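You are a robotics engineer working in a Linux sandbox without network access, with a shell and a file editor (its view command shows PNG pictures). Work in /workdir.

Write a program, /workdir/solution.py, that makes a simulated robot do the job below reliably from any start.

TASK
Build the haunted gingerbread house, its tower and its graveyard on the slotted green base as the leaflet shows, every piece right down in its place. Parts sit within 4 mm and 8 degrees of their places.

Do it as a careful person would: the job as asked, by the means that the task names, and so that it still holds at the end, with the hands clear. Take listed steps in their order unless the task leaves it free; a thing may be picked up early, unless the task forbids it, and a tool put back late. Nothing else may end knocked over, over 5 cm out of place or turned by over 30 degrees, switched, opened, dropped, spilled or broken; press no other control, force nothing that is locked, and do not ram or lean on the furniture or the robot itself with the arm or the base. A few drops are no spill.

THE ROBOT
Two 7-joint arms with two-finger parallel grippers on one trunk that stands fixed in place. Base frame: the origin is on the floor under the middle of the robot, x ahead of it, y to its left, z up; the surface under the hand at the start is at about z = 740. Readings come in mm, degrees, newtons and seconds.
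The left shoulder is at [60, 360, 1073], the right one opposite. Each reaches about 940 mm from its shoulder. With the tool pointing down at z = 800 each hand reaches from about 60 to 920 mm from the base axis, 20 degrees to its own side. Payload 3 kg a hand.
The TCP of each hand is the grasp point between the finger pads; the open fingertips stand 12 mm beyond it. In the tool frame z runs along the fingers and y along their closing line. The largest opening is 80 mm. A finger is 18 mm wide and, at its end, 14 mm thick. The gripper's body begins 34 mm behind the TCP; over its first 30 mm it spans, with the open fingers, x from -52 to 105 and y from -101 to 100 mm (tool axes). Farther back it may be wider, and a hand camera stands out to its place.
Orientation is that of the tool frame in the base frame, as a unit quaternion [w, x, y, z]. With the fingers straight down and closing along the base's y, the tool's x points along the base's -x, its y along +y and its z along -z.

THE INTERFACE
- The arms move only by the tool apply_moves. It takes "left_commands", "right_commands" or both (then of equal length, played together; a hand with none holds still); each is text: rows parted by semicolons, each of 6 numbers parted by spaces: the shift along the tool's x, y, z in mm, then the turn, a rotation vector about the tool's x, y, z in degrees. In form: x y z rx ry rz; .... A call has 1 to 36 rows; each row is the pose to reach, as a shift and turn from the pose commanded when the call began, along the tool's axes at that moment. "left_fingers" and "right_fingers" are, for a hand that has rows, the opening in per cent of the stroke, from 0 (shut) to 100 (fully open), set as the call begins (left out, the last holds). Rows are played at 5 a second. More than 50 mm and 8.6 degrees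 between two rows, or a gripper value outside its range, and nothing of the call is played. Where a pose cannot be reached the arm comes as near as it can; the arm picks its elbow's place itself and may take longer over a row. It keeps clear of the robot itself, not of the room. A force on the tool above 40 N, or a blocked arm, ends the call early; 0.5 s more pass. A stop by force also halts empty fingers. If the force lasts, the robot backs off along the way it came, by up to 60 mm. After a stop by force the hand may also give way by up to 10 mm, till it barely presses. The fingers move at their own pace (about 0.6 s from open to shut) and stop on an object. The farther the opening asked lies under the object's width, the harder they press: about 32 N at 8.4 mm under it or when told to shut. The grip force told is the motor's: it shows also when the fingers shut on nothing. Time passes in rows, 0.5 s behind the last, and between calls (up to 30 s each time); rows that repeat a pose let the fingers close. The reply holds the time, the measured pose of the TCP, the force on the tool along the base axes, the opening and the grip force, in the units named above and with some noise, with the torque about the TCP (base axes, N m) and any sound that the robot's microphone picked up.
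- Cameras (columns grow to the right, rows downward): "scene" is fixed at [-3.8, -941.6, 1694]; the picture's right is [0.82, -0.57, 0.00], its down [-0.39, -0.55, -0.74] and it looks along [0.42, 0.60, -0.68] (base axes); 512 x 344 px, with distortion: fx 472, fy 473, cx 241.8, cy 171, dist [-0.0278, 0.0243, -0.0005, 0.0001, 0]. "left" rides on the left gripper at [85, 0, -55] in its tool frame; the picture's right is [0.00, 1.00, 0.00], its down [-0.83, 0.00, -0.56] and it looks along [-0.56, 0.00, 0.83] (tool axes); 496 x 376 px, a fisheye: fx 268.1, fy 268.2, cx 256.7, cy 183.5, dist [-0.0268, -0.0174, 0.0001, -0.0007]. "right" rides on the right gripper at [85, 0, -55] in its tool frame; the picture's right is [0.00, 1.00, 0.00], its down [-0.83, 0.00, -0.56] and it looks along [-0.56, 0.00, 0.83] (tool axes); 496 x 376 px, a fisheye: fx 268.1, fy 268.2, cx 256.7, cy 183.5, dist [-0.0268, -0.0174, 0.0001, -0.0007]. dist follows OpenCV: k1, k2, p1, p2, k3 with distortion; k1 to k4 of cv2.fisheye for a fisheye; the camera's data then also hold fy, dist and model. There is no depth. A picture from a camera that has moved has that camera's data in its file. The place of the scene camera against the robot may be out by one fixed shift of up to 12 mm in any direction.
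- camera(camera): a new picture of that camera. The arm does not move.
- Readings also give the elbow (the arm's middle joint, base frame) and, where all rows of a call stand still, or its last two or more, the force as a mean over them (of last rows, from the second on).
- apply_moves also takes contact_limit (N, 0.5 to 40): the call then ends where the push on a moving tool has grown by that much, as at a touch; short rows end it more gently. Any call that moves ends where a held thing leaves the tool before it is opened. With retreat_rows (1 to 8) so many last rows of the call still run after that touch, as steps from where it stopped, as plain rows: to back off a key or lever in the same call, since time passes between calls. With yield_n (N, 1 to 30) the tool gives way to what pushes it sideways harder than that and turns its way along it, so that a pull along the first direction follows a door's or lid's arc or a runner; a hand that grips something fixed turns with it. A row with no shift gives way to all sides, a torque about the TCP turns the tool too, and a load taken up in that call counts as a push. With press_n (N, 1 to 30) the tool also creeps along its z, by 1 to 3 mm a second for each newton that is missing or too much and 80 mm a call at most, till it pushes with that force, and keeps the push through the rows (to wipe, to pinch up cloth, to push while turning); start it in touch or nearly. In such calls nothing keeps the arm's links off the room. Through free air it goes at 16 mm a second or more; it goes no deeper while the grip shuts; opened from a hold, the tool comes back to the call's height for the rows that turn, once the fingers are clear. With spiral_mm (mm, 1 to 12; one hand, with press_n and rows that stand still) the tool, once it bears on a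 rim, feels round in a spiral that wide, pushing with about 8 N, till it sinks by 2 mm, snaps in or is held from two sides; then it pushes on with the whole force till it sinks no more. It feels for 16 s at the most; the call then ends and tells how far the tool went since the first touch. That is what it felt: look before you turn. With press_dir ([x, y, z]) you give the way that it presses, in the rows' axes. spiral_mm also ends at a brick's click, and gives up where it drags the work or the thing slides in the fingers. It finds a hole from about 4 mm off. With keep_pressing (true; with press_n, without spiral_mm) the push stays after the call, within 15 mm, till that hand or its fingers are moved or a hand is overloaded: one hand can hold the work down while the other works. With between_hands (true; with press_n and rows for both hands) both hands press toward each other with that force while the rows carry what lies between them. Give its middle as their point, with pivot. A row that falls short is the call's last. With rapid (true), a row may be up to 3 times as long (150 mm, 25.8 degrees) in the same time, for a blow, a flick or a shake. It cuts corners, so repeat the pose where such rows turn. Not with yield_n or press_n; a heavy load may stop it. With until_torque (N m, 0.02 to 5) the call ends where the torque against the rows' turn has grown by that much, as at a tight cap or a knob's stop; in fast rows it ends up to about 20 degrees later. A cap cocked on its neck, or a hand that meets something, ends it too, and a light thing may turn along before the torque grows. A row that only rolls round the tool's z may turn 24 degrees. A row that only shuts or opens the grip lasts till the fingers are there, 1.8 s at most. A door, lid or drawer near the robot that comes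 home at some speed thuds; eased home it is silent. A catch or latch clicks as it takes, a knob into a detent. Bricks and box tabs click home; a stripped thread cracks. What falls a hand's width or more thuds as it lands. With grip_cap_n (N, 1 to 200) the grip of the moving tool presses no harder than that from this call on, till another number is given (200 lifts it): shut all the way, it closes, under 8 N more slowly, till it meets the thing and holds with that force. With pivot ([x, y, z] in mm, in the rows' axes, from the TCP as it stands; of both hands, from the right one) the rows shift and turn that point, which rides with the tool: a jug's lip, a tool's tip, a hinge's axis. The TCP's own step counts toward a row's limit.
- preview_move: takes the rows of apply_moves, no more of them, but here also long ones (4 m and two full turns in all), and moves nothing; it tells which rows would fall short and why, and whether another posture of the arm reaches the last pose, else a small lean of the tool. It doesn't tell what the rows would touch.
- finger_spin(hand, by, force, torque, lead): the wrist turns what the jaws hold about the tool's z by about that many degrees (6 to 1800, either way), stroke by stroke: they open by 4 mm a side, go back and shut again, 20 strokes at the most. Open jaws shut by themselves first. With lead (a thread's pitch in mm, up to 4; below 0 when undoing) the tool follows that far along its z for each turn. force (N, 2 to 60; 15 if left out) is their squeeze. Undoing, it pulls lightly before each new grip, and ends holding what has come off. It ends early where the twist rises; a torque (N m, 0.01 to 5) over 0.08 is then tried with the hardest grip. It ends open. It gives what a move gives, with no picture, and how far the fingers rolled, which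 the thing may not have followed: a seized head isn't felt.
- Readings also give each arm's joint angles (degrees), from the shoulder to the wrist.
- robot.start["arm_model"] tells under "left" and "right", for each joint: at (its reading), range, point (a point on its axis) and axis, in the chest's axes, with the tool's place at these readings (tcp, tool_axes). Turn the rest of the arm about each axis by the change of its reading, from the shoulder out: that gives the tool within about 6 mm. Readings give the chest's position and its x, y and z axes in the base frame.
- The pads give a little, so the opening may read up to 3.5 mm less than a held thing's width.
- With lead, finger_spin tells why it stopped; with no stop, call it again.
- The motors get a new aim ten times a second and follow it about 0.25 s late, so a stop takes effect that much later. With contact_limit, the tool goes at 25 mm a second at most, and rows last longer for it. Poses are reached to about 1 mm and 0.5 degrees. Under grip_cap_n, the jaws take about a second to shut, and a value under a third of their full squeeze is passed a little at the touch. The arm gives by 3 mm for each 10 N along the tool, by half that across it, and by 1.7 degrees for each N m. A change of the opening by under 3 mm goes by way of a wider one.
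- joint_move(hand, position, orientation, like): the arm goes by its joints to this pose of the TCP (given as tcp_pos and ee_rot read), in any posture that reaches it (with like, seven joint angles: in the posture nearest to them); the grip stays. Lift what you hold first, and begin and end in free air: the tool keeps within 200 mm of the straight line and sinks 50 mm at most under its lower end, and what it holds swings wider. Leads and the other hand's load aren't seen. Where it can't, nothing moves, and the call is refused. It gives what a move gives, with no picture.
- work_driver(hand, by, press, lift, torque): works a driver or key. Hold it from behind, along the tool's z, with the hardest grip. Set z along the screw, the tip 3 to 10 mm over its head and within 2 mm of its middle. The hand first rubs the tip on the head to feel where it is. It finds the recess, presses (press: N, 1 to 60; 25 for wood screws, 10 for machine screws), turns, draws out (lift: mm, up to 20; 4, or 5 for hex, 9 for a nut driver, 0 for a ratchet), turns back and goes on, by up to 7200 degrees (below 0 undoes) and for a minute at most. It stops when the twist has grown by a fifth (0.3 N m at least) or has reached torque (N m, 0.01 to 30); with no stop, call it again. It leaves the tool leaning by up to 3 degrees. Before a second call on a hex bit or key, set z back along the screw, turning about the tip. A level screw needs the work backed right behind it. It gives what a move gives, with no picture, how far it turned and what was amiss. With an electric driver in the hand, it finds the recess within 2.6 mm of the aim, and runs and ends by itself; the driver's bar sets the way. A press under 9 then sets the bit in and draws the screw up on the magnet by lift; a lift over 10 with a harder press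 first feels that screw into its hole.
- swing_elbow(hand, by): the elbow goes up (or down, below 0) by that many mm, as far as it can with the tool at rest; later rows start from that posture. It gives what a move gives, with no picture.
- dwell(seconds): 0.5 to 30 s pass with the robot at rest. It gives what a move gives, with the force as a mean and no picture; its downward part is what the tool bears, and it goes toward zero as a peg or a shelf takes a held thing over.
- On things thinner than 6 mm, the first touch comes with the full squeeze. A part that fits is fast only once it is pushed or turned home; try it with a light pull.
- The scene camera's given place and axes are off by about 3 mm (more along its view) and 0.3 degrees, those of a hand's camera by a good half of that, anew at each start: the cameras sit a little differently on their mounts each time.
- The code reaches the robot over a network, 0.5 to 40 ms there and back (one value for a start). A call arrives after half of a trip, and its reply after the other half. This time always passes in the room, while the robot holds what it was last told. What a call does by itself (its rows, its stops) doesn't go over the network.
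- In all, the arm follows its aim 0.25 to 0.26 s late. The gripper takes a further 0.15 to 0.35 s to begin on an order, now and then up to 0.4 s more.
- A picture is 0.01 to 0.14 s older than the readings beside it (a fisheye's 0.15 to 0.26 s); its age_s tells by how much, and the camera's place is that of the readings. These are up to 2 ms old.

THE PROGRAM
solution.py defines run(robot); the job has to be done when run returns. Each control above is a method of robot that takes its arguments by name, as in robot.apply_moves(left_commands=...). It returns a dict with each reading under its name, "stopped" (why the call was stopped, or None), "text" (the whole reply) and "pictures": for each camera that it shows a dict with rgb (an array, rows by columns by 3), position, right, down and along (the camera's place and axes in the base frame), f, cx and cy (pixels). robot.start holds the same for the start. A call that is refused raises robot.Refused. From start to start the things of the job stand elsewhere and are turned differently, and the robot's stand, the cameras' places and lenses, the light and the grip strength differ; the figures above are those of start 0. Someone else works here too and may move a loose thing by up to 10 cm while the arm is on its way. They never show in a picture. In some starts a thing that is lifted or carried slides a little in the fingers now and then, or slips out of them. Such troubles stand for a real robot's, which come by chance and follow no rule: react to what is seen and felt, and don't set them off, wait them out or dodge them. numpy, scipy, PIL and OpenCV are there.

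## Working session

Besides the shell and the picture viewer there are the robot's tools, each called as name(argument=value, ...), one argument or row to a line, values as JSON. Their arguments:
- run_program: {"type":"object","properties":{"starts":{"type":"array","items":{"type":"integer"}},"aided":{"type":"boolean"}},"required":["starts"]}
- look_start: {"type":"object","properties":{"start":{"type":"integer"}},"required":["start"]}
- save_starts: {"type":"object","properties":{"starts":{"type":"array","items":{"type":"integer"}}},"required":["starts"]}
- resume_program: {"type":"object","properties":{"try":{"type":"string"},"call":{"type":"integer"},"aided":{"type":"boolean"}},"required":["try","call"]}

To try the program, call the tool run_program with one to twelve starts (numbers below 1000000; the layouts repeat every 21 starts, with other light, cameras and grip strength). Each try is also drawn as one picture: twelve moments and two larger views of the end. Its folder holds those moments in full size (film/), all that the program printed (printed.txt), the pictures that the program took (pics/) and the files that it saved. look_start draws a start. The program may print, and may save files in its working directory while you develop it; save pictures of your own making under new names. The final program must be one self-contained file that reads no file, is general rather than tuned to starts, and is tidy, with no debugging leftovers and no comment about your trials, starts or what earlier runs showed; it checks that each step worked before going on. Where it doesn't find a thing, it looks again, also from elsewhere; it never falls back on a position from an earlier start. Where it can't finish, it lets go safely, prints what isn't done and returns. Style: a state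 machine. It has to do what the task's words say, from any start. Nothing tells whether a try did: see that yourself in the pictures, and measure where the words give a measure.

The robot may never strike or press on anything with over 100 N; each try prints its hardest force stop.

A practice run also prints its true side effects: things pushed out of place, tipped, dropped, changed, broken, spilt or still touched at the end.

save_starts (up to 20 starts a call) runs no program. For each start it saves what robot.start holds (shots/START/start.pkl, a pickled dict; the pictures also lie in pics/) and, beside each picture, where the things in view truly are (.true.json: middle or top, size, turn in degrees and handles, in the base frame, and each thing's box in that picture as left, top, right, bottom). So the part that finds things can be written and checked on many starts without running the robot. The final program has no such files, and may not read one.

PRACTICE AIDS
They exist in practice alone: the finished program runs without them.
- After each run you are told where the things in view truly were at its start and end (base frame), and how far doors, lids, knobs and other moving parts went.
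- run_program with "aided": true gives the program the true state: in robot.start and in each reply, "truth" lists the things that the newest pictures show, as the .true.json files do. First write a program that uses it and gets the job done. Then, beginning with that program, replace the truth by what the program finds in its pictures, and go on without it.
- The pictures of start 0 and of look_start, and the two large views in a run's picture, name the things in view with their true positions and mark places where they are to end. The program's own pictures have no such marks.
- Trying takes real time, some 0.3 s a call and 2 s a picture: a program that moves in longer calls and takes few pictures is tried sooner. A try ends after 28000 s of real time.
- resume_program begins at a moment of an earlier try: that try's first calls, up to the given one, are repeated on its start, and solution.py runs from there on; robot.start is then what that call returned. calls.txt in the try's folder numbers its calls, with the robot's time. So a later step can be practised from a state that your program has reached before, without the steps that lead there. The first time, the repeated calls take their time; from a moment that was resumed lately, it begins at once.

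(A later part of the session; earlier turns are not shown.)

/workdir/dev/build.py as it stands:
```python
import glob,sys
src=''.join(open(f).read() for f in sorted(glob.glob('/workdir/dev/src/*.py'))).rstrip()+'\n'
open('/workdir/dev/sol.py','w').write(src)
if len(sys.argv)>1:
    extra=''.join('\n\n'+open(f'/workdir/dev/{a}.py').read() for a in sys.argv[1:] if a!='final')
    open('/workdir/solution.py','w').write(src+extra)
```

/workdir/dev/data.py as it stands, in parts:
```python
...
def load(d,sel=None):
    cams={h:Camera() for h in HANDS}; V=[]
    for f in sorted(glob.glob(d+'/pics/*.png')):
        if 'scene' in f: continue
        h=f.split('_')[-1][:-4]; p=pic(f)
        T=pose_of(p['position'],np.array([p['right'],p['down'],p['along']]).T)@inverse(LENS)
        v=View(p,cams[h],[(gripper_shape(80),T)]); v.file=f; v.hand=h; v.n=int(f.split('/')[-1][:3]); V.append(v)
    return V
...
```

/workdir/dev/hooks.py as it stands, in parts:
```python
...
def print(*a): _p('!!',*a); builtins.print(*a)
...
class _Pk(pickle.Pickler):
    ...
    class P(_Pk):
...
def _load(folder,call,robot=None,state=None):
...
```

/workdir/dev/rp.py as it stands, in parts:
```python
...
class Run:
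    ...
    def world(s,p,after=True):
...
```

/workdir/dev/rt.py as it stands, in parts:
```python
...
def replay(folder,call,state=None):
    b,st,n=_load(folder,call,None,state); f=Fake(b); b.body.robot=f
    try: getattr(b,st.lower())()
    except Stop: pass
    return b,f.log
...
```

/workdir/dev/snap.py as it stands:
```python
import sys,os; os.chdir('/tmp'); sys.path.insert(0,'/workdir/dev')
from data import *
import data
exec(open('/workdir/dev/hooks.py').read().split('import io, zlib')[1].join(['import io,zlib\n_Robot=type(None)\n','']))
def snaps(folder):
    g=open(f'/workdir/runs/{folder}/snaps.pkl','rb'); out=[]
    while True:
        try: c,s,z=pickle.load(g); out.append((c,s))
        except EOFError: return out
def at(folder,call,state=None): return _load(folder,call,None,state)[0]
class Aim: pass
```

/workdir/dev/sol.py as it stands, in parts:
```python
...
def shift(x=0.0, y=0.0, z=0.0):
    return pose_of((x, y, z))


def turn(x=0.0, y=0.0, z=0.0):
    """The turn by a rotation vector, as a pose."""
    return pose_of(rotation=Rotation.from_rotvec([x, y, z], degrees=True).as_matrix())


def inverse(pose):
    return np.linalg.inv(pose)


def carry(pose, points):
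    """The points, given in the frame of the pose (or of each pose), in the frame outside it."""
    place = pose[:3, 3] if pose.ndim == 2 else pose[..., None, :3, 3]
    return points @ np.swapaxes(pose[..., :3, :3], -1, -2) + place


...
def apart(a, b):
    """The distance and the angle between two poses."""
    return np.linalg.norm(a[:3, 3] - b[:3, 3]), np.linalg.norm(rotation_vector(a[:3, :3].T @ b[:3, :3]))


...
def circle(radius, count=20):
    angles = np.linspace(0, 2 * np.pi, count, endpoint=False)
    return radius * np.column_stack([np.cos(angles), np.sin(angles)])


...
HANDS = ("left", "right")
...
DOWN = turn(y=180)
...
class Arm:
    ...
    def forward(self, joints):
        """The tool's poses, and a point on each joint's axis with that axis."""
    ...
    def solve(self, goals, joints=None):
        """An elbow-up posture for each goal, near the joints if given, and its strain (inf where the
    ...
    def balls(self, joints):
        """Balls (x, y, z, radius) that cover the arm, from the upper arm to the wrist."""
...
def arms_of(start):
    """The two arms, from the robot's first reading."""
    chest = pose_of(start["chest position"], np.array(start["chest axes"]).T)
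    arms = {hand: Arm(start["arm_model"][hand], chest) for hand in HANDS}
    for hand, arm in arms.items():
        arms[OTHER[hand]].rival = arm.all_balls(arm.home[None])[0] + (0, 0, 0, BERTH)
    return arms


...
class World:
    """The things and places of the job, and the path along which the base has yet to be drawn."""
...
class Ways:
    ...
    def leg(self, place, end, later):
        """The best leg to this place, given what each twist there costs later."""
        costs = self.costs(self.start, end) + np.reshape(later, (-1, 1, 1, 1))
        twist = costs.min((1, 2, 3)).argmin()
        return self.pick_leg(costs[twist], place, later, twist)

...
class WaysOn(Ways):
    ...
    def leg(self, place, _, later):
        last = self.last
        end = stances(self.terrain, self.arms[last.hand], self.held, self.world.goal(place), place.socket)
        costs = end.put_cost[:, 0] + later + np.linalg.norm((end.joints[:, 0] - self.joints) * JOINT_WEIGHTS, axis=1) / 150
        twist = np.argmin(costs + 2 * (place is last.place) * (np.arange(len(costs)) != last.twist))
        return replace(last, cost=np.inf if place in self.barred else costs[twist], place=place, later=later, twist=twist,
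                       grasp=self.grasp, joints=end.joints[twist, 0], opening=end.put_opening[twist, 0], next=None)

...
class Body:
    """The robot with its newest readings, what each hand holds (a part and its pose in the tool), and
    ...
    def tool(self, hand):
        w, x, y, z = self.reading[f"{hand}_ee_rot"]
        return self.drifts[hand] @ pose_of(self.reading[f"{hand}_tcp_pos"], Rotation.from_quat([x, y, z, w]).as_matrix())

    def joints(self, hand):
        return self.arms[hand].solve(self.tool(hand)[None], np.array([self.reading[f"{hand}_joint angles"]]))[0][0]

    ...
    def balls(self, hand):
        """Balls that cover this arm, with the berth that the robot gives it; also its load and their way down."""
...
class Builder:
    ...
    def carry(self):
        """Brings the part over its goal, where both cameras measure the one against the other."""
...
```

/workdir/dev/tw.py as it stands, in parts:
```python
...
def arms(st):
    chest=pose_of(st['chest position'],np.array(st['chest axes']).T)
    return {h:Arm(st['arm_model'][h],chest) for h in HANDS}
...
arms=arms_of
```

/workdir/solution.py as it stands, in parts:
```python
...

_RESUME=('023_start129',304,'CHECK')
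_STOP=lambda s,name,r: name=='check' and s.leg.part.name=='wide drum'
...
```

```bash
cd /workdir/dev; grep -v follow_ground ../runs/024_start129/dbg.txt | sed 's/, /,/g' | cut -c1-260
```

```text
    measure_seat roof p2 True [-0.1,0.5,-0.3,0.1,-0.2,0.2] e0.86 n954 w1.10 
[609s c307 p2 cpu0.5] check
[609s c307 p2 cpu1.5] plan wide drum right cost 2.4 w40 lean 45 -> base wide drum step 5
   T 308 left 16 [370.5,523.4,1080.2] [0.9,-0.3,-0.7] [-16.1,-36.7,-10.6,151.2,-7.0,65.2,-21.8] [('door gable',[692.0,-71.0,817.0]),('window gable',[761.0,-68.0,817.0]),('chocolate roof',[728.0,-69.0,858.0])]
   T 309 right 15 [910.3,-229.8,833.7] [-0.4,0.0,0.8] [35.2,73.9,-39.5,66.0,18.9,12.1,-146.2] [('door gable',[693.0,-71.0,817.0]),('window gable',[766.0,-68.0,817.0]),('chocolate roof',[735.0,-69.0,859.0])]
    confirm wide drum p3 True [-1.4,-0.7,-0.0,-0.0,0.0,0.0] e1.00 n285 w1.04 faced 60.0
   T 312 right 1 [918.3,-229.6,823.3] [-0.2,0.6,0.0] [33.1,76.8,-39.1,61.0,18.4,13.5,-145.5] [('door gable',[693.0,-71.0,817.0]),('window gable',[766.0,-68.0,817.0]),('chocolate roof',[735.0,-69.0,859.0])]
   T 313 right 6 [937.9,-235.8,805.4] [0.5,0.5,0.6] [27.4,84.4,-39.6,46.6,17.0,18.4,-142.8] [('door gable',[694.0,-70.0,817.0]),('window gable',[768.0,-67.0,817.0]),('chocolate roof',[739.0,-69.0,859.0])]
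   T 314 right 1 [937.1,-235.3,801.5] [0.2,0.2,0.2] [27.5,85.0,-40.1,46.1,16.9,18.8,-141.6] [('door gable',[692.0,-70.0,817.0]),('window gable',[768.0,-67.0,817.0]),('chocolate roof',[738.0,-76.0,866.0])]
   T 315 right 1 [938.1,-236.4,804.0] [0.3,-0.2,0.0] [27.3,84.6,-39.5,46.4,16.8,18.4,-142.8] [('door gable',[692.0,-70.0,817.0]),('window gable',[769.0,-67.0,817.0]),('chocolate roof',[739.0,-68.0,859.0])]
   T 316 right 1 [937.7,-235.2,804.2] [0.3,0.4,-0.4] [27.2,84.3,-38.9,46.5,17.0,18.5,-143.1] [('door gable',[692.0,-70.0,817.0]),('window gable',[769.0,-67.0,817.0]),('chocolate roof',[739.0,-68.0,859.0])]
   T 317 right 1 [937.7,-235.3,804.1] [-0.3,0.3,-0.1] [27.2,84.3,-38.9,46.6,17.0,18.5,-143.1] [('door gable',[692.0,-70.0,817.0]),('window gable',[769.0,-67.0,817.0]),('chocolate roof',[739.0,-68.0,859.0])]
[627s c317 p3 cpu0.7] pick
   T 318 right 4 [937.3,-235.6,843.2] [0.6,0.2,-0.2] [29.0,77.8,-37.8,53.3,16.3,18.1,-145.4] [('door gable',[692.0,-70.0,817.0]),('window gable',[769.0,-67.0,817.0]),('chocolate roof',[739.0,-68.0,859.0])]
[628s c318 p3 cpu0.0] lift
   T 319 right 35 [861.2,-225.8,889.5] [0.4,-0.4,-0.3] [23.3,66.8,-35.8,48.4,48.3,70.0,-35.6] [('door gable',[692.0,-70.0,817.0]),('window gable',[769.0,-67.0,817.0]),('chocolate roof',[739.0,-68.0,859.0])]
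   T 320 right 30 [745.6,-167.7,832.2] [0.0,-0.2,-0.5] [21.4,65.6,-29.4,58.6,63.6,93.3,43.8] [('door gable',[692.0,-70.0,817.0]),('window gable',[769.0,-67.0,817.0]),('chocolate roof',[739.0,-68.0,859.0])]
   T 321 left 21 [607.1,-56.1,980.4] [-0.5,0.1,0.6] [20.0,21.8,17.3,112.4,38.9,24.2,6.0] [('door gable',[692.0,-70.0,817.0]),('window gable',[769.0,-67.0,817.0]),('chocolate roof',[739.0,-68.0,859.0])]
    measure_load wide drum p5 True [-1.7,-0.6,-0.1,-0.7,1.0,1.5] e0.76 n491  faced 10.8
[649s c324 p5 cpu1.8] carry
   T 325 right 1 [742.7,-168.0,832.2] [0.1,0.4,-0.2] [21.2,64.9,-28.9,60.1,64.3,93.3,44.2] [('door gable',[692.0,-70.0,817.0]),('window gable',[769.0,-67.0,817.0]),('chocolate roof',[739.0,-68.0,859.0])]
   T 326 right 3 [742.5,-167.8,823.2] [-0.1,-0.4,-0.8] [20.9,65.8,-28.5,59.6,64.4,92.9,44.0] [('door gable',[692.0,-70.0,817.0]),('window gable',[769.0,-67.0,817.0]),('chocolate roof',[739.0,-68.0,859.0])]
   T 327 right 1 [743.8,-167.4,823.2] [0.2,0.6,1.1] [20.8,66.1,-28.5,59.1,64.4,92.9,44.2] [('door gable',[692.0,-70.0,817.0]),('window gable',[769.0,-67.0,817.0]),('chocolate roof',[739.0,-68.0,859.0])]
   T 328 right 1 [742.6,-167.6,824.3] [0.6,-0.3,-0.7] [21.0,65.7,-28.5,59.6,64.3,92.9,44.1] [('door gable',[692.0,-70.0,817.0]),('window gable',[769.0,-67.0,817.0]),('chocolate roof',[739.0,-68.0,859.0])]
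   T 329 right 1 [742.7,-167.7,823.2] [-0.1,-0.2,-0.7] [20.9,65.8,-28.5,59.6,64.4,92.8,44.0] [('door gable',[692.0,-70.0,817.0]),('window gable',[769.0,-67.0,817.0]),('chocolate roof',[739.0,-68.0,859.0])]
      stop: stopped in row 9 (right hand): the force on the tool changed by as muc F [-0.3,0.1,1.1]  []
   T 330 right 9 [742.6,-167.3,811.7] [-0.3,0.1,1.1] [20.9,66.5,-28.0,59.9,64.5,91.4,43.5] [('door gable',[692.0,-70.0,817.0]),('window gable',[769.0,-67.0,817.0]),('chocolate roof',[739.0,-68.0,859.0])]
    release [0.3,-0.1,0.7,-0.3,0.1,-0.1] F [-0.3,0.1,1.1] gap 39.1 lean 46
   T 331 right 1 [742.6,-167.3,811.7] [0.4,-0.1,0.4] [20.9,66.5,-28.0,59.9,64.5,91.4,43.5] [('door gable',[692.0,-70.0,817.0]),('window gable',[769.0,-67.0,817.0]),('chocolate roof',[739.0,-68.0,859.0])]
   T 332 right 5 [756.9,-192.2,840.2] [-0.1,0.1,0.4] [17.4,66.8,-28.2,54.7,63.1,95.3,45.3] [('door gable',[692.0,-70.0,817.0]),('window gable',[769.0,-67.0,817.0]),('chocolate roof',[739.0,-68.0,859.0])]
[659s c332 p5 cpu0.1] insert
    measure_seat wide drum p7 True [-0.2,0.2,-0.9,-0.2,-0.0,0.1] e0.90 n387 w1.26 faced 10.5
[660s c335 p7 cpu0.5] check
!! not done: step 5,slim drum
!! not done: step 6,spire
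!! not done: step 6,chimney
!! not done: step 7,pumpkin
!! not done: step 7,ghost
!! not done: step 7,tree
!! not done: step 8,gravestone
!! not done: step 8,gravestone
!! not done: step 8,gravestone
!! not done: step 9,fence
!! not done: step 9,fence
final [('side wall',[725.0,-28.0,792.0]),('side wall',[728.0,-111.0,792.0]),('window gable',[761.0,-68.0,816.0]),('door gable',[691.0,-71.0,816.0]),('roof',[727.0,-69.0,857.0]),('wide drum',[742.0,-166.0,789.0]),('slim drum',[715.0,-524.0,755.0]),('spire',[854
!! sim 660 s,real 574 s,cpu 6 s,mem 254 MB
```

```bash
cd /workdir/dev; export OMP_NUM_THREADS=1; ls ../runs/024_start129/pics | head -30 | tr '\n' ' '; cat > t1.py <<'E'
from rt import *
b,log=replay('023_start129',307,'PICK')
print(log[1][2][-1].round(), b.leg.joints.round())
t=next(p for p in b.world.parts if p.name=='roof'); S=carry(t.pose,t.shape.skin)
arm=b.body.arms['right']
for j in ([35.2,73.9,-39.5,66.0,18.9,12.1,-146.2],[27.5,85.0,-40.1,46.1,16.9,18.8,-141.6],b.leg.joints):
    j=np.array(j)[None]; T,P,A=arm.forward(j); print(T[0].round(2)); print(P[0].round())
    B=arm.balls(j)[0]; print(np.c_[B,(np.linalg.norm(B[:,None,:3]-S,axis=2)-B[:,3:]).min(1)].round())
    L=carry(inverse(T[0]),S); print('roof in tool',L.min(0).round(),L.max(0).round())
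E
python t1.py
```

```text
347_left.json 347_left.png 348_right.json 348_right.png 350_scene.json 350_scene.png 352_scene.json 352_scene.png 354_right.json 354_right.png 356_scene.json 356_scene.png 358_scene.json 358_scene.png 360_scene.json 360_scene.png 362_scene.json 362_scene.png 364_scene.json 364_scene.png 366_scene.json 366_scene.png 368_scene.json 368_scene.png 370_scene.json 370_scene.png 372_scene.json 372_scene.png 374_scene.json 374_scene.png [  35.   74.  -39.   65.   19.   12. -146.] [  16.   79.  -17.   46.  -25.   19. -123.]
[[ 6.7000e-01 -3.0000e-01  6.8000e-01  9.1014e+02]
 [-2.1000e-01 -9.5000e-01 -2.2000e-01 -2.2856e+02]
 [ 7.1000e-01  0.0000e+00 -7.0000e-01  8.3455e+02]
 [ 0.0000e+00  0.0000e+00  0.0000e+00  1.0000e+00]]
[[  60. -360. 1073.]
 [  60. -360. 1073.]
 [ 308. -185. 1161.]
 [ 353. -218. 1099.]
 [ 706. -215.  928.]
 [ 706. -215.  928.]
 [ 842. -207.  905.]]
[[ 206. -289. 1086.   80.  482.]
 [ 353. -218. 1099.   95.  327.]
 [ 706. -215.  928.   68.   69.]
 [ 770. -184.  980.   55.   84.]
 [ 459. -217. 1048.   72.  243.]
 [ 547. -216. 1005.   72.  162.]
 [ 635. -216.  963.   72.   96.]]
roof in tool [-210. -167. -220.] [ -94.  -27. -104.]
[[ 6.7000e-01 -3.1000e-01  6.7000e-01  9.3723e+02]
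 [-2.1000e-01 -9.5000e-01 -2.2000e-01 -2.3599e+02]
 [ 7.1000e-01  0.0000e+00 -7.1000e-01  8.0156e+02]
 [ 0.0000e+00  0.0000e+00  0.0000e+00  1.0000e+00]]
[[  60. -360. 1073.]
 [  60. -360. 1073.]
 [ 339. -215. 1100.]
 [ 368. -259. 1038.]
 [ 735. -228.  899.]
 [ 735. -228.  899.]
 [ 870. -214.  872.]]
[[ 214. -310. 1055.   80.  473.]
 [ 368. -259. 1038.   95.  303.]
 [ 735. -228.  899.   68.   59.]
 [ 798. -191.  947.   55.   82.]
 [ 478. -250.  996.   72.  220.]
 [ 570. -242.  961.   72.  140.]
 [ 661. -234.  926.   72.   78.]]
roof in tool [-207. -165. -263.] [ -91.  -24. -147.]
[[ 6.7000e-01 -3.0000e-01  6.8000e-01  9.3715e+02]
 [-2.1000e-01 -9.5000e-01 -2.1000e-01 -2.3611e+02]
 [ 7.1000e-01  0.0000e+00 -7.1000e-01  8.0333e+02]
 [ 0.0000e+00  0.0000e+00  0.0000e+00  1.0000e+00]]
[[  60. -360. 1073.]
 [  60. -360. 1073.]
 [ 357. -273. 1135.]
 [ 379. -292. 1057.]
 [ 743. -252.  916.]
 [ 743. -252.  916.]
 [ 870. -215.  874.]]
[[ 219. -326. 1065.   80.  479.]
 [ 379. -292. 1057.   95.  319.]
 [ 743. -252.  916.   68.   89.]
 [ 797. -192.  950.   55.   83.]
 [ 488. -280. 1015.   72.  240.]
 [ 579. -270.  980.   72.  164.]
 [ 670. -260.  944.   72.  108.]]
roof in tool [-208. -166. -261.] [ -92.  -26. -145.]
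```

```bash
cd /workdir/dev; export OMP_NUM_THREADS=1; cat > t1.py <<'E'
from rt import *
import json
b,log=replay('023_start129',307,'PICK')
def proj(p,X):
    R=np.array([p['right'],p['down'],p['along']]); L=(X-p['position'])@R.T
    return cv2.projectPoints(L,np.zeros(3),np.zeros(3),np.array([[p['f'],0,p['cx']],[0,p.get('fy',p['f']),p['cy']],[0,0,1.]]),np.array(p['dist']))[0][:,0],p['f']/L[:,2]
ims=[]
for f,h,j,box in (('358','right',[27.4,84.4,-39.6,46.6,17.0,18.4,-142.8],(150,60,410,250)),('374','left',[20.0,21.8,17.3,112.4,38.9,24.2,6.0],(90,0,350,190))):
    p=json.load(open(f'/workdir/runs/024_start129/pics/{f}_scene.json')); im=cv2.imread(f'/workdir/runs/024_start129/pics/{f}_scene.png')
    k=3; im=cv2.resize(im[box[1]:box[3],box[0]:box[2]],None,fx=k,fy=k,interpolation=cv2.INTER_CUBIC)
    arm=b.body.arms[h]; j=np.array(j)[None]; T,P,A=arm.forward(j); print(h,A[0].round(2).tolist(),arm.axes.round(2).tolist(),arm.points.round().tolist(),arm.at)
    B=arm.balls(j)[0]; px,s=proj(p,B[:,:3])
    for q,r in zip(px,s*B[:,3]): cv2.circle(im,tuple(((q-box[:2]+.5)*k).astype(int)),int(r*k),(0,255,255),1)
    for sg,c in ((1,(0,0,255)),(-1,(255,0,0))):
        px,s=proj(p,(P[0,5]+sg*75*A[0,5])[None]); cv2.circle(im,tuple(((px[0]-box[:2]+.5)*k).astype(int)),int(s[0]*58*k),c,1)
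    ims.append(im)
cv2.imwrite('a.png',np.hstack(ims))
E
python t1.py
```

```text
right [[0.0, 0.0, 1.0], [-0.46, 0.89, 0.0], [0.88, 0.46, 0.1], [-0.3, 0.71, -0.63], [0.87, -0.07, -0.49], [-0.17, 0.89, -0.43], [0.68, -0.21, -0.7]] [[0.0, 0.0, 1.0], [-0.05, 1.0, 0.0], [-0.22, -0.01, 0.98], [-0.04, 1.0, 0.0], [0.88, 0.04, -0.47], [-0.04, 1.0, 0.0], [-0.0, 0.0, -1.0]] [[60.0, -360.0, 1073.0], [60.0, -360.0, 1073.0], [-8.0, -363.0, 1382.0], [72.0, -360.0, 1399.0], [449.0, -345.0, 1290.0], [449.0, -345.0, 1290.0], [537.0, -341.0, 1183.0]] [ 2.740e+00 -1.245e+01 -4.600e-01  1.308e+02 -1.100e-01  6.166e+01
  2.350e+00]
left [[0.0, 0.0, -1.0], [0.34, 0.94, 0.0], [-0.35, 0.13, -0.93], [0.59, 0.8, -0.11], [-0.54, 0.49, 0.68], [0.08, 0.84, -0.54], [-0.15, 0.55, 0.82]] [[0.0, 0.0, -1.0], [0.35, 0.94, 0.0], [0.06, -0.02, -1.0], [0.44, 0.9, 0.01], [-0.77, 0.37, 0.51], [0.44, 0.9, 0.0], [0.0, 0.0, 1.0]] [[60.0, 360.0, 1073.0], [60.0, 360.0, 1073.0], [42.0, 367.0, 1388.0], [116.0, 331.0, 1393.0], [450.0, 168.0, 1268.0], [450.0, 168.0, 1268.0], [530.0, 129.0, 1161.0]] [ 20.59  -3.51   5.47 124.24   0.39  59.25  25.86]
```

View /workdir/dev/a.png

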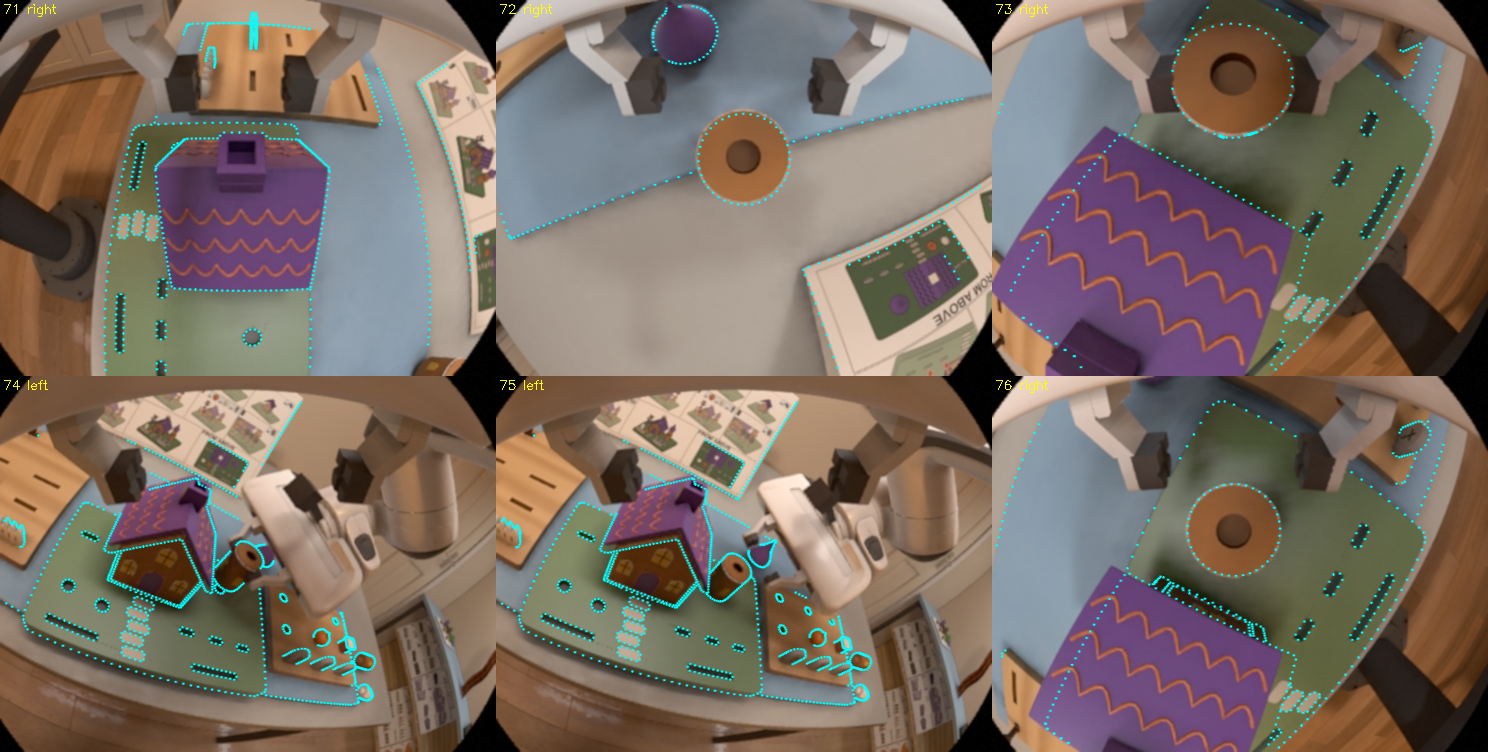

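View /tmp/a.png

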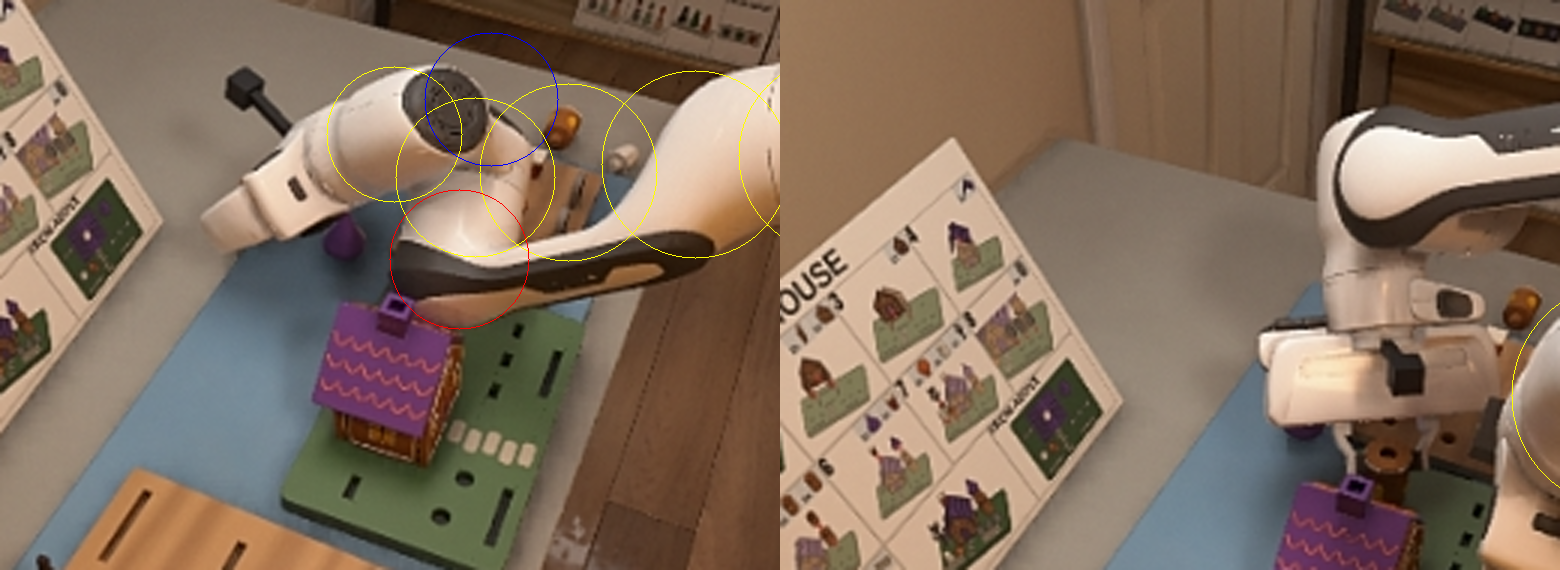

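```bash
cd /workdir; cd dev; export OMP_NUM_THREADS=1; cat > t1.py <<'E'
from rt import *
import json
b,log=replay('023_start129',307,'PICK')
def proj(p,X):
    R=np.array([p['right'],p['down'],p['along']]); L=(X-p['position'])@R.T
    return cv2.projectPoints(L,np.zeros(3),np.zeros(3),np.array([[p['f'],0,p['cx']],[0,p.get('fy',p['f']),p['cy']],[0,0,1.]]),np.array(p['dist']))[0][:,0],p['f']/L[:,2]
ims=[]
for f,h,j,box in (('358','right',[27.4,84.4,-39.6,46.6,17.0,18.4,-142.8],(190,20,512,260)),('374','left',[20.0,21.8,17.3,112.4,38.9,24.2,6.0],(190,60,512,300))):
    p=json.load(open(f'/workdir/runs/024_start129/pics/{f}_scene.json')); im=cv2.imread(f'/workdir/runs/024_start129/pics/{f}_scene.png')
    k=2.4; im=cv2.resize(im[box[1]:box[3],box[0]:box[2]],None,fx=k,fy=k,interpolation=cv2.INTER_CUBIC)
    arm=b.body.arms[h]; j=np.array(j)[None]; T,P,A=arm.forward(j)
    B=arm.balls(j)[0]; px,s=proj(p,B[:,:3])
    for q,r in zip(px,s*B[:,3]): cv2.circle(im,tuple(((q-box[:2]+.5)*k).astype(int)),int(r*k),(0,255,255),1)
    F=A[0,4]*np.sign(A[0,4]@(P[0,4]-P[0,3]))
    for u,v,r in ((0,73,60),(-70,75,52),(-140,62,52),(-200,25,65)):
        px,s=proj(p,(P[0,5]+v*A[0,5]+u*F)[None]); cv2.circle(im,tuple(((px[0]-box[:2]+.5)*k).astype(int)),int(s[0]*r*k),(0,0,255),1)
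    ims.append(im)
cv2.imwrite('/workdir/dev/a.png',np.hstack(ims))
E
python t1.py
```

```text
(no output)
```

View /workdir/dev/a.png

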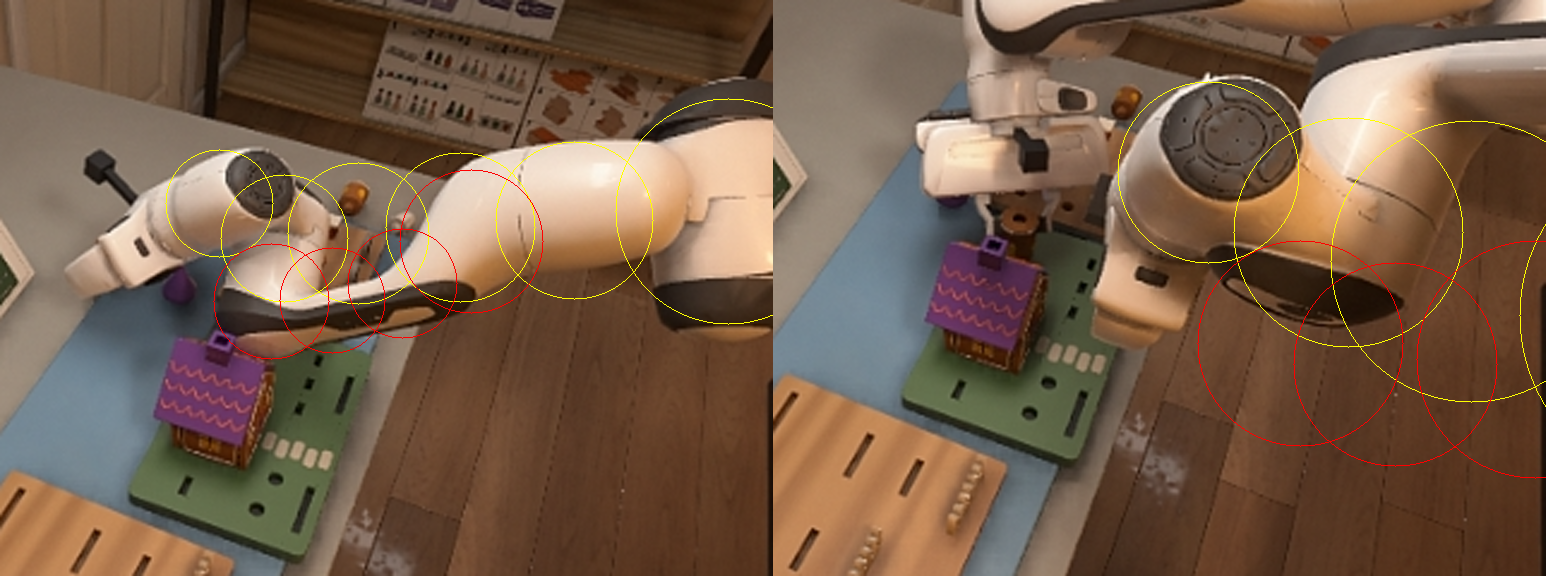

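```bash
cd /workdir/dev; export OMP_NUM_THREADS=1; cat > t2.py <<'E'
from rt import *
from snap import _load
import zlib
def house(arm,j):
    T,P,A=arm.forward(j[None]); return P[0,5]-np.sign(arm.shoulder[1])*73*A[0,5],P[0,3]
for folder in sys.argv[1:]:
    out=[]
    for c,s in snaps(folder):
        if s not in('LIFT','INSERT'): continue
        b=_load(folder,c,None,s)[0]; h=b.leg.hand; arm=b.body.arms[h]; j=b.body.joints(h); T=b.body.tool(h)
        k=arm.solve(T[None],b.leg.joints[None])[0][0]
        (a,e),(a2,e2)=house(arm,j),house(arm,k)
        out.append(f"{h[0]}{np.linalg.norm(e-e2):.0f}/{np.linalg.norm(a-a2):.0f}/{(a-a2)[2]:.0f}")
    print(folder,' '.join(out))
E
python t2.py 023_start129 023_start117 023_start121 023_start118
```

```text
023_start129 r18/8/-0 r106/42/0 r98/49/0 r128/49/0 r52/28/0 r60/32/3 r33/13/-0 r111/40/-0 l38/12/3 l61/31/8 l12/8/-3 l20/10/-3 l20/9/-0 l25/10/-0 r87/35/-1 r108/39/-6 r39/39/-4 r64/17/2 r105/29/-1 r42/9/2 r90/42/9 r128/55/12 r143/54/-1 r105/37/-0 r97/34/-0 r92/33/0 r28/11/-3 r71/103/-30 r88/39/-6 l72/21/5 l30/17/-2 l33/19/-1 l2/1/0 l3/1/0 r39/13/-3 r112/85/15 r25/10/-1 r105/59/7 r111/11/-0 r107/10/-0 r80/26/2 r70/24/4 l99/40/-0 l96/38/-0 l108/44/0 l60/26/0
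023_start117 l46/23/-0 l81/32/0 l94/29/3 l19/8/-1 l95/36/0 l75/29/0 l92/38/-0 l72/27/0 r109/42/-0 r97/35/0 l40/15/-1 l103/34/4 l163/70/0 l124/46/-0 r103/55/-17 l68/23/-5 r133/50/-0 r157/51/-0 r208/81/-3 r167/16/-2 r142/45/-19 r142/47/-17 r127/43/-21 r67/25/-3 l71/27/5 r44/14/-5 r88/56/-8 r25/11/-2 l34/10/5 l43/14/7 l81/32/-2 l81/29/4 l45/20/4 l64/28/3 l71/29/0 l86/35/0 l23/6/-1 l27/6/-1 l25/6/-1 l33/8/-2
023_start121 r6/3/-1 l26/12/0 r22/10/0 r34/16/-0 l1/1/-0 l51/21/-0 l28/11/-0 l28/11/-0 l67/22/3 l43/27/0 l4/2/-0 l4/2/-0 l5/2/0 l10/4/-0 r51/26/2 r15/6/2 r40/19/5 r29/13/3 r11/5/0 r14/6/-0 l60/35/1 l49/23/4 r70/24/-6 r50/78/-45 r93/28/-6 r97/42/-26 r130/56/-12 l134/30/6 l90/35/-0 l49/21/-0 r55/22/0 l37/16/-0 l38/15/-0 r137/41/-13 r27/27/-2 r138/11/-2 r125/6/0 r86/33/-11 r139/41/9 l87/33/-4 l200/90/8 l43/22/0 l109/42/-0
023_start118 r4/2/-0 r3/1/-0 l120/21/2 l103/25/11 l49/20/-0 l51/22/0 l53/21/-0 l9/4/-0 r41/17/-0 r63/24/0 r46/19/-0 r99/43/0 r35/22/2 r104/16/-15 r167/31/-4 r76/4/1 r71/3/1 r68/3/0 r70/27/-17 r77/29/-17 r48/2/0 r46/2/0 r44/2/0 r58/18/-4 r74/20/-2 r29/1/0 r28/1/0 r28/1/0 r63/13/1 r63/13/1 r8/0/0 r8/0/0 r8/0/0 r84/26/-11 r81/25/-11 r15/1/0 r15/1/0 r14/0/0 r89/27/-12 r87/26/-11 r22/3/1 r23/3/1 r22/3/1
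```

```bash
cd /workdir/dev; cp ../solution.py /workdir/dev/sol_keep.py; python build.py; cp sol.py ../solution.py; cat >> ../solution.py <<'E'

def run(robot):
    b=Body(robot,World())
    def go(h,j):
        arm=b.arms[h]; T=arm.forward(np.array(j,float)[None])[0][0]; q=Rotation.from_matrix(T[:3,:3]).as_quat(); t=b.reading['clock']; j0=np.array(b.reading[h+'_joint angles'])
        try: b.reading=robot.joint_move(hand=h,position=T[:3,3].tolist(),orientation=[q[3],*q[:3]],like=list(map(float,j)))
        except robot.Refused as e: print('refused',e); return
        j1=np.array(b.reading[h+'_joint angles'])
        print(h,'dq',(j1-j0).round(),'err',(j1-j).round(1),'t %.1f'%(b.reading['clock']-t),'pose err',np.round(apart(T,b.tool(h)),1),b.reading['stopped'])
    for h in HANDS:
        arm=b.arms[h]; go(h,arm.home)
        if h=='left': print(b.reading['text'][:900])
    h='right'; arm=b.arms[h]
    T=shift(700,-250,1000)@DOWN; j=arm.solve(T[None])[0][0]; go(h,j)
    for d in (15,-30): k=arm.solve(T[None],(j+(0,0,d,0,0,0,0))[None])[0][0]; k=arm.solve(T[None],k[None])[0][0]; go(h,k)
    for by in (30,200,-40):
        t=b.reading['clock']; e=b.reading['right_elbow']; b.reading=robot.swing_elbow(hand=h,by=by); print('swing',by,e,b.reading['right_elbow'],b.reading['right_joint angles'],'t %.1f'%(b.reading['clock']-t),np.round(apart(T,b.tool(h)),1),j.round())
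    go(h,j); go(h,j+(0,0,0,0,0,0,-150)); go(h,j+(0,0,0,0,0,0,90)); go(h,j+(5,0,0,0,0,0,90)); go(h,j+(-25,0,0,0,0,0,90))
    T=shift(800,-100,1000)@turn(z=60)@turn(y=-50)@DOWN; go(h,arm.solve(T[None])[0][0])
    T=shift(700,-400,1000)@turn(z=-100)@turn(y=-40)@DOWN; go(h,arm.solve(T[None])[0][0])
    go(h,arm.home)
E
```

```text
(no output)
```

run_program(
  starts=[129],
  aided=true,
)

```text
start 129: the program ran to its end; ended at 44 s after 16 calls; force stops 0; side effects: none; picture: runs/025_start129/film.png
truly, at the start (base frame, mm): slotted garden base middle [800.0, -47.0, 760.0], turned 3.0 degrees; door gable middle [790.0, 123.0, 813.0], turned -90.0 degrees; window gable middle [880.0, 123.0, 813.0], turned -90.0 degrees; side wall middle [735.0, 123.0, 789.0], turned -90.0 degrees; side wall middle [790.0, 228.0, 789.0], turned -90.0 degrees; biscuit tree middle [880.0, 228.0, 805.0], turned -90.0 degrees; fence middle [680.0, 123.0, 775.0], turned -90.0 degrees; fence middle [735.0, 228.0, 775.0], turned -90.0 degrees; gravestone middle [668.0, -287.0, 778.0], turned -90.0 degrees; gravestone middle [668.0, -345.0, 778.0], turned -90.0 degrees; gravestone middle [668.0, -403.0, 778.0], turned -90.0 degrees; chocolate roof middle [816.0, -518.0, 783.0], turned 97.0 degrees; chimney middle [769.0, -210.0, 769.0], turned -126.0 degrees; wide tower drum middle [940.0, -236.0, 783.0], turned 133.0 degrees; slim tower drum middle [715.0, -522.0, 756.0], turned -180.0 degrees; spire middle [854.0, -247.0, 781.0], turned 153.0 degrees
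truly, at the end (base frame, mm): slotted garden base middle [800.0, -47.0, 760.0], turned 3.0 degrees; door gable middle [790.0, 123.0, 813.0], turned -90.0 degrees; window gable middle [880.0, 123.0, 813.0], turned -90.0 degrees; side wall middle [735.0, 123.0, 789.0], turned -90.0 degrees; side wall middle [790.0, 228.0, 789.0], turned -90.0 degrees; biscuit tree middle [880.0, 228.0, 805.0], turned -90.0 degrees; fence middle [680.0, 123.0, 775.0], turned -90.0 degrees; fence middle [735.0, 228.0, 775.0], turned -90.0 degrees; gravestone middle [668.0, -287.0, 778.0], turned -90.0 degrees; gravestone middle [668.0, -345.0, 778.0], turned -90.0 degrees; gravestone middle [668.0, -403.0, 778.0], turned -90.0 degrees; chocolate roof middle [816.0, -518.0, 783.0], turned 97.0 degrees; chimney middle [769.0, -210.0, 769.0], turned -126.0 degrees; wide tower drum middle [940.0, -236.0, 783.0], turned 133.0 degrees; slim tower drum middle [715.0, -522.0, 756.0], turned -180.0 degrees; spire middle [854.0, -247.0, 781.0], turned 153.0 degrees

left_contact_force: [-0.3, 0.6, 0.6]
left_torque: [-0.02, -0.02, -0.02]
left_finger_gap: 80.0
left_gripper_force: 0.1
left_joint angles: [-27.3, -36.4, -0.4, 151.7, 0.0, 64.7, -27.4]
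left_elbow: [-48.9, 307.4, 1375.1]
right_tcp_pos: [537.3, -341.1, 1082.7]
right_ee_rot: [0.0, 0.0, 1.0, 0.0]
right_contact_force: [0.0, -0.2, 0.0]
right_torque: [0.03, -0.03, -0.03]
right_finger_gap: 80.0
right_gripper_force: 0.1
right_joint angles: [2.7, -12.4, -0.5, 130.8, -0.1, 61.7, 2.4]
right_elbow: [72.2, -360.8, 1397.1]
chest position: [-0.2, -0.0, 1073.0]
chest axes: [[1.0, 0.0001, 0.0], [-0.0001, 1.0, 0.0], [0.0, 0.0, 1.0]]
right dq [-30. -24.   0.  21.  -0.   3. -30.] err [ 0.4 -0.  -0.4  0.  -0.2  0.   0.2] t 1.7 pose err [0.3 0.1] None
right dq [ 35.  57.   3. -51.  -1.  -6.  38.] err [-2.3 -0.1  2.5  0.1 -1.1 -0.   0.5] t 3.1 pose err [1.4 0. ] None
right dq [-2.  0.  3. -0. -1.  0.  1.] err [ 1.9 -0.1 -2.1 -0.1  0.9  0.  -0.5] t 1.7 pose err [0.4 0. ] None
right dq [ 17.   1. -19.  -0.   8.   1.  -5.] err [-1.2  0.   1.3 -0.4 -0.5  0.4  0.3] t 1.3 pose err [0.5 0.4] None
swing 30 [245.0, -305.8, 1335.4] [245.0, -305.8, 1335.4] [21.8, 22.0, -13.6, 99.9, 6.0, 59.1, 6.0] t 0.8 [0.3 0.3] [ 10.  21.   0. 100.   0.  58.  10.]
swing 200 [245.0, -305.8, 1335.4] [245.0, -305.8, 1335.4] [21.8, 22.0, -13.6, 99.9, 6.0, 59.1, 6.0] t 0.8 [0.4 0.3] [ 10.  21.   0. 100.   0.  58.  10.]
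swing -40 [245.0, -305.8, 1335.4] [233.2, -210.5, 1304.9] [59.3, 36.2, -60.0, 98.6, 34.1, 65.7, -10.8] t 1.8 [0.4 0.2] [ 10.  21.   0. 100.   0.  58.  10.]
right dq [-50. -15.  60.   2. -34.  -7.  20.] err [-0.  -0.1  0.1  0.1 -0.  -0.  -0.1] t 2.4 pose err [0.9 0.1] None
right dq [  -2.    0.    2.    0.   -1.   -0. -149.] err [-2.1 -0.1  2.4  0.2 -0.9 -0.2  0.6] t 4.2 pose err [0.2 0.3] None
right dq [  5.   0.  -5.   0.   2.   0. 239.] err [ 2.6 -0.1 -2.8  0.2  1.1 -0.2 -0.6] t 6.3 pose err [0.4 0.2] None
right dq [ 3.  0.  2.  0. -1.  0.  0.] err [ 0.7 -0.1 -0.7  0.2  0.3 -0.1 -0.1] t 0.9 pose err [0.4 0.2] None
right dq [-30.   0.  -0.  -0.   0.   0.  -0.] err [ 1.   0.  -1.2 -0.1  0.6  0.3 -0.4] t 1.7 pose err [1.  0.2] None
right dq [  16.   14.   19.   -9.   55.  -30. -190.] err [-1.1  0.1  1.5  0.3 -1.2 -0.9  0.6] t 5.2 pose err [0.5 0.3] None
right dq [ 20.  -8. -37.   4. -87.  44. 208.] err [ 10.8   0.9 -13.1   0.5   5.8  -2.4  -3.5] t 5.6 pose err [0.3 0.3] None
right dq [ -49.  -64.   18.   57.   31.   -8. -145.] err [ 0.3 -0.1 -0.3  0.1 -0.1 -0.2  0.1] t 4.1 pose err [0.2 0.3] None
```

```bash
cd /workdir/runs/025_start129; ls film | tr '\n' ' '; cat calls.txt | tr '\n' ';'; head -12 printed.txt | cut -c1-400
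```

```text
00_0s.png 01_7s.png 02_7s.png 03_13s.png 04_20s.png 05_20s.png 06_26s.png 07_26s.png 08_34s.png 09_40s.png 10_40s.png 11_44s.png 1 2.3 s joint_move;2 4.0 s joint_move;3 7.1 s joint_move;4 8.8 s joint_move;5 10.1 s joint_move;6 10.9 s swing_elbow;7 11.7 s swing_elbow;8 13.5 s swing_elbow;9 15.9 s joint_move;10 20.1 s joint_move;11 26.4 s joint_move;12 27.3 s joint_move;13 29.0 s joint_move;14 34.2 s joint_move;15 39.8 s joint_move;16 43.9 s joint_move;left dq [-48. -33.  -6.  27.  -0.   6. -53.] err [ 0.3 -0.1 -0.4  0.1 -0.   0.   0.2] t 2.3 pose err [0.2 0.2] None
clock: 2.3
left_tcp_pos: [369.8, 521.9, 1080.0]
left_ee_rot: [0.001, -0.001, 1.0, -0.001]
left_contact_force: [-0.3, 0.6, 0.6]
left_torque: [-0.02, -0.02, -0.02]
left_finger_gap: 80.0
left_gripper_force: 0.1
left_joint angles: [-27.3, -36.4, -0.4, 151.7, 0.0, 64.7, -27.4]
left_elbow: [-48.9, 307.4, 1375.1]
right_tcp_pos: [537.3, -341.1, 1082.7]
right_ee_rot: [0.0, 0.0, 1.0, 0.0]
```

```bash
cd /workdir/dev; cat rp.py; grep -n "balls\|rival" src/45_plan.py src/6*.py src/7*.py | cut -c1-170
```

```text
from data import *
class Run:
    def __init__(s,n):
        s.d=sorted(glob.glob(f'/workdir/runs/*_start{n}' if isinstance(n,int) else f'/workdir/runs/{n}'))[-1]
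        s.L,s.V=pickle.load(open(s.d+'/log.pkl','rb'))
        s.files=[f for f in sorted(glob.glob(s.d+'/pics/*.png'),key=lambda f:int(f.split('/')[-1].split('_')[0])) if '/000_' not in f]
        s.cams={h:Camera() for h in HANDS}
        for l in s.L:
            if l[5]:
                for h in HANDS: s.cams[h].mount,s.cams[h].tints=l[5][h][:2]
                break
    def view(s,p):
        "p counts from 1, as in the printed log"
        h,g,poses,mount,loads=s.V[p-1][:5]; t=s.cams[h].tints.copy()
        v=View(pic(s.files[p-1]),s.cams[h],[(gripper_shape(round(a)),T) for a,T in g]); v.hand=h; v.n=p; v.loads=loads; v.tools=dict(zip(HANDS,[T for a,T in g]))
        if len(s.V[p-1])>5: v.drift=s.V[p-1][5]
        if t.any(): s.cams[h].tints=t
        return v
    def world(s,p,after=True):
        "the world after the state that took picture p, or as it was when p was taken"
        w=World(); l=next(l for l in s.L if l[2]>=p) if after else [l for l in s.L if l[2]<p][-1]
        T=[w.base,w.bench,w.leaflet]+w.parts
        for t,x in zip(T,l[3]): t.pose,t.seated,t.faced,t.doubt=x
        if not after:
            for t,x in zip(T,s.V[p-1][2]): t.pose=x
            for h,(i,it) in s.V[p-1][4].items(): w.parts[i].pose=s.V[p-1][1][HANDS.index(h)][1]@it
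        for pl,i in zip(w.places,l[4]): pl.part=None if i is None else w.parts[i]
        return w
    def show(s,ps,name=None,k=1,cols=3,m=1.5,after=True,n=330):
        ims=[]
        for p in ps:
            v=s.view(p); w=s.world(p,after)
            if name:
                c=[q for q in w.seen() if q.name==name]; t=min(c,key=lambda q:min(np.linalg.norm(q.middle-T[:3,3]) for T in v.tools.values()))
                cc=v.pixels(t.middle); r=t.shape.radius*v.scale(t.middle)*m
                ims.append(text(cv2.resize(overlay(v,w.seen(),n/2/r,(cc[0]-r,cc[1]-r,cc[0]+r,cc[1]+r)),(n,n)),f'{p} {v.hand}'))
            else: ims.append(text(overlay(v,w.seen(),k),f'{p} {v.hand}'))
        grid(ims,cols)
if __name__=='__main__':
    a=sys.argv; R=Run(int(a[1]) if a[1].isdigit() else a[1]); ps=list(map(int,a[2].split(',')))
    R.show(ps,a[3].replace('_',' ') if len(a)>3 and a[3]!='-' else None,cols=min(len(ps),4 if len(a)>3 and a[3]!='-' else 3),after=len(a)<5)
src/45_plan.py:196:                rooms = self.terrain.arm_room(tools @ shift(z=-back), arm.balls(postures[hand, back]))
```

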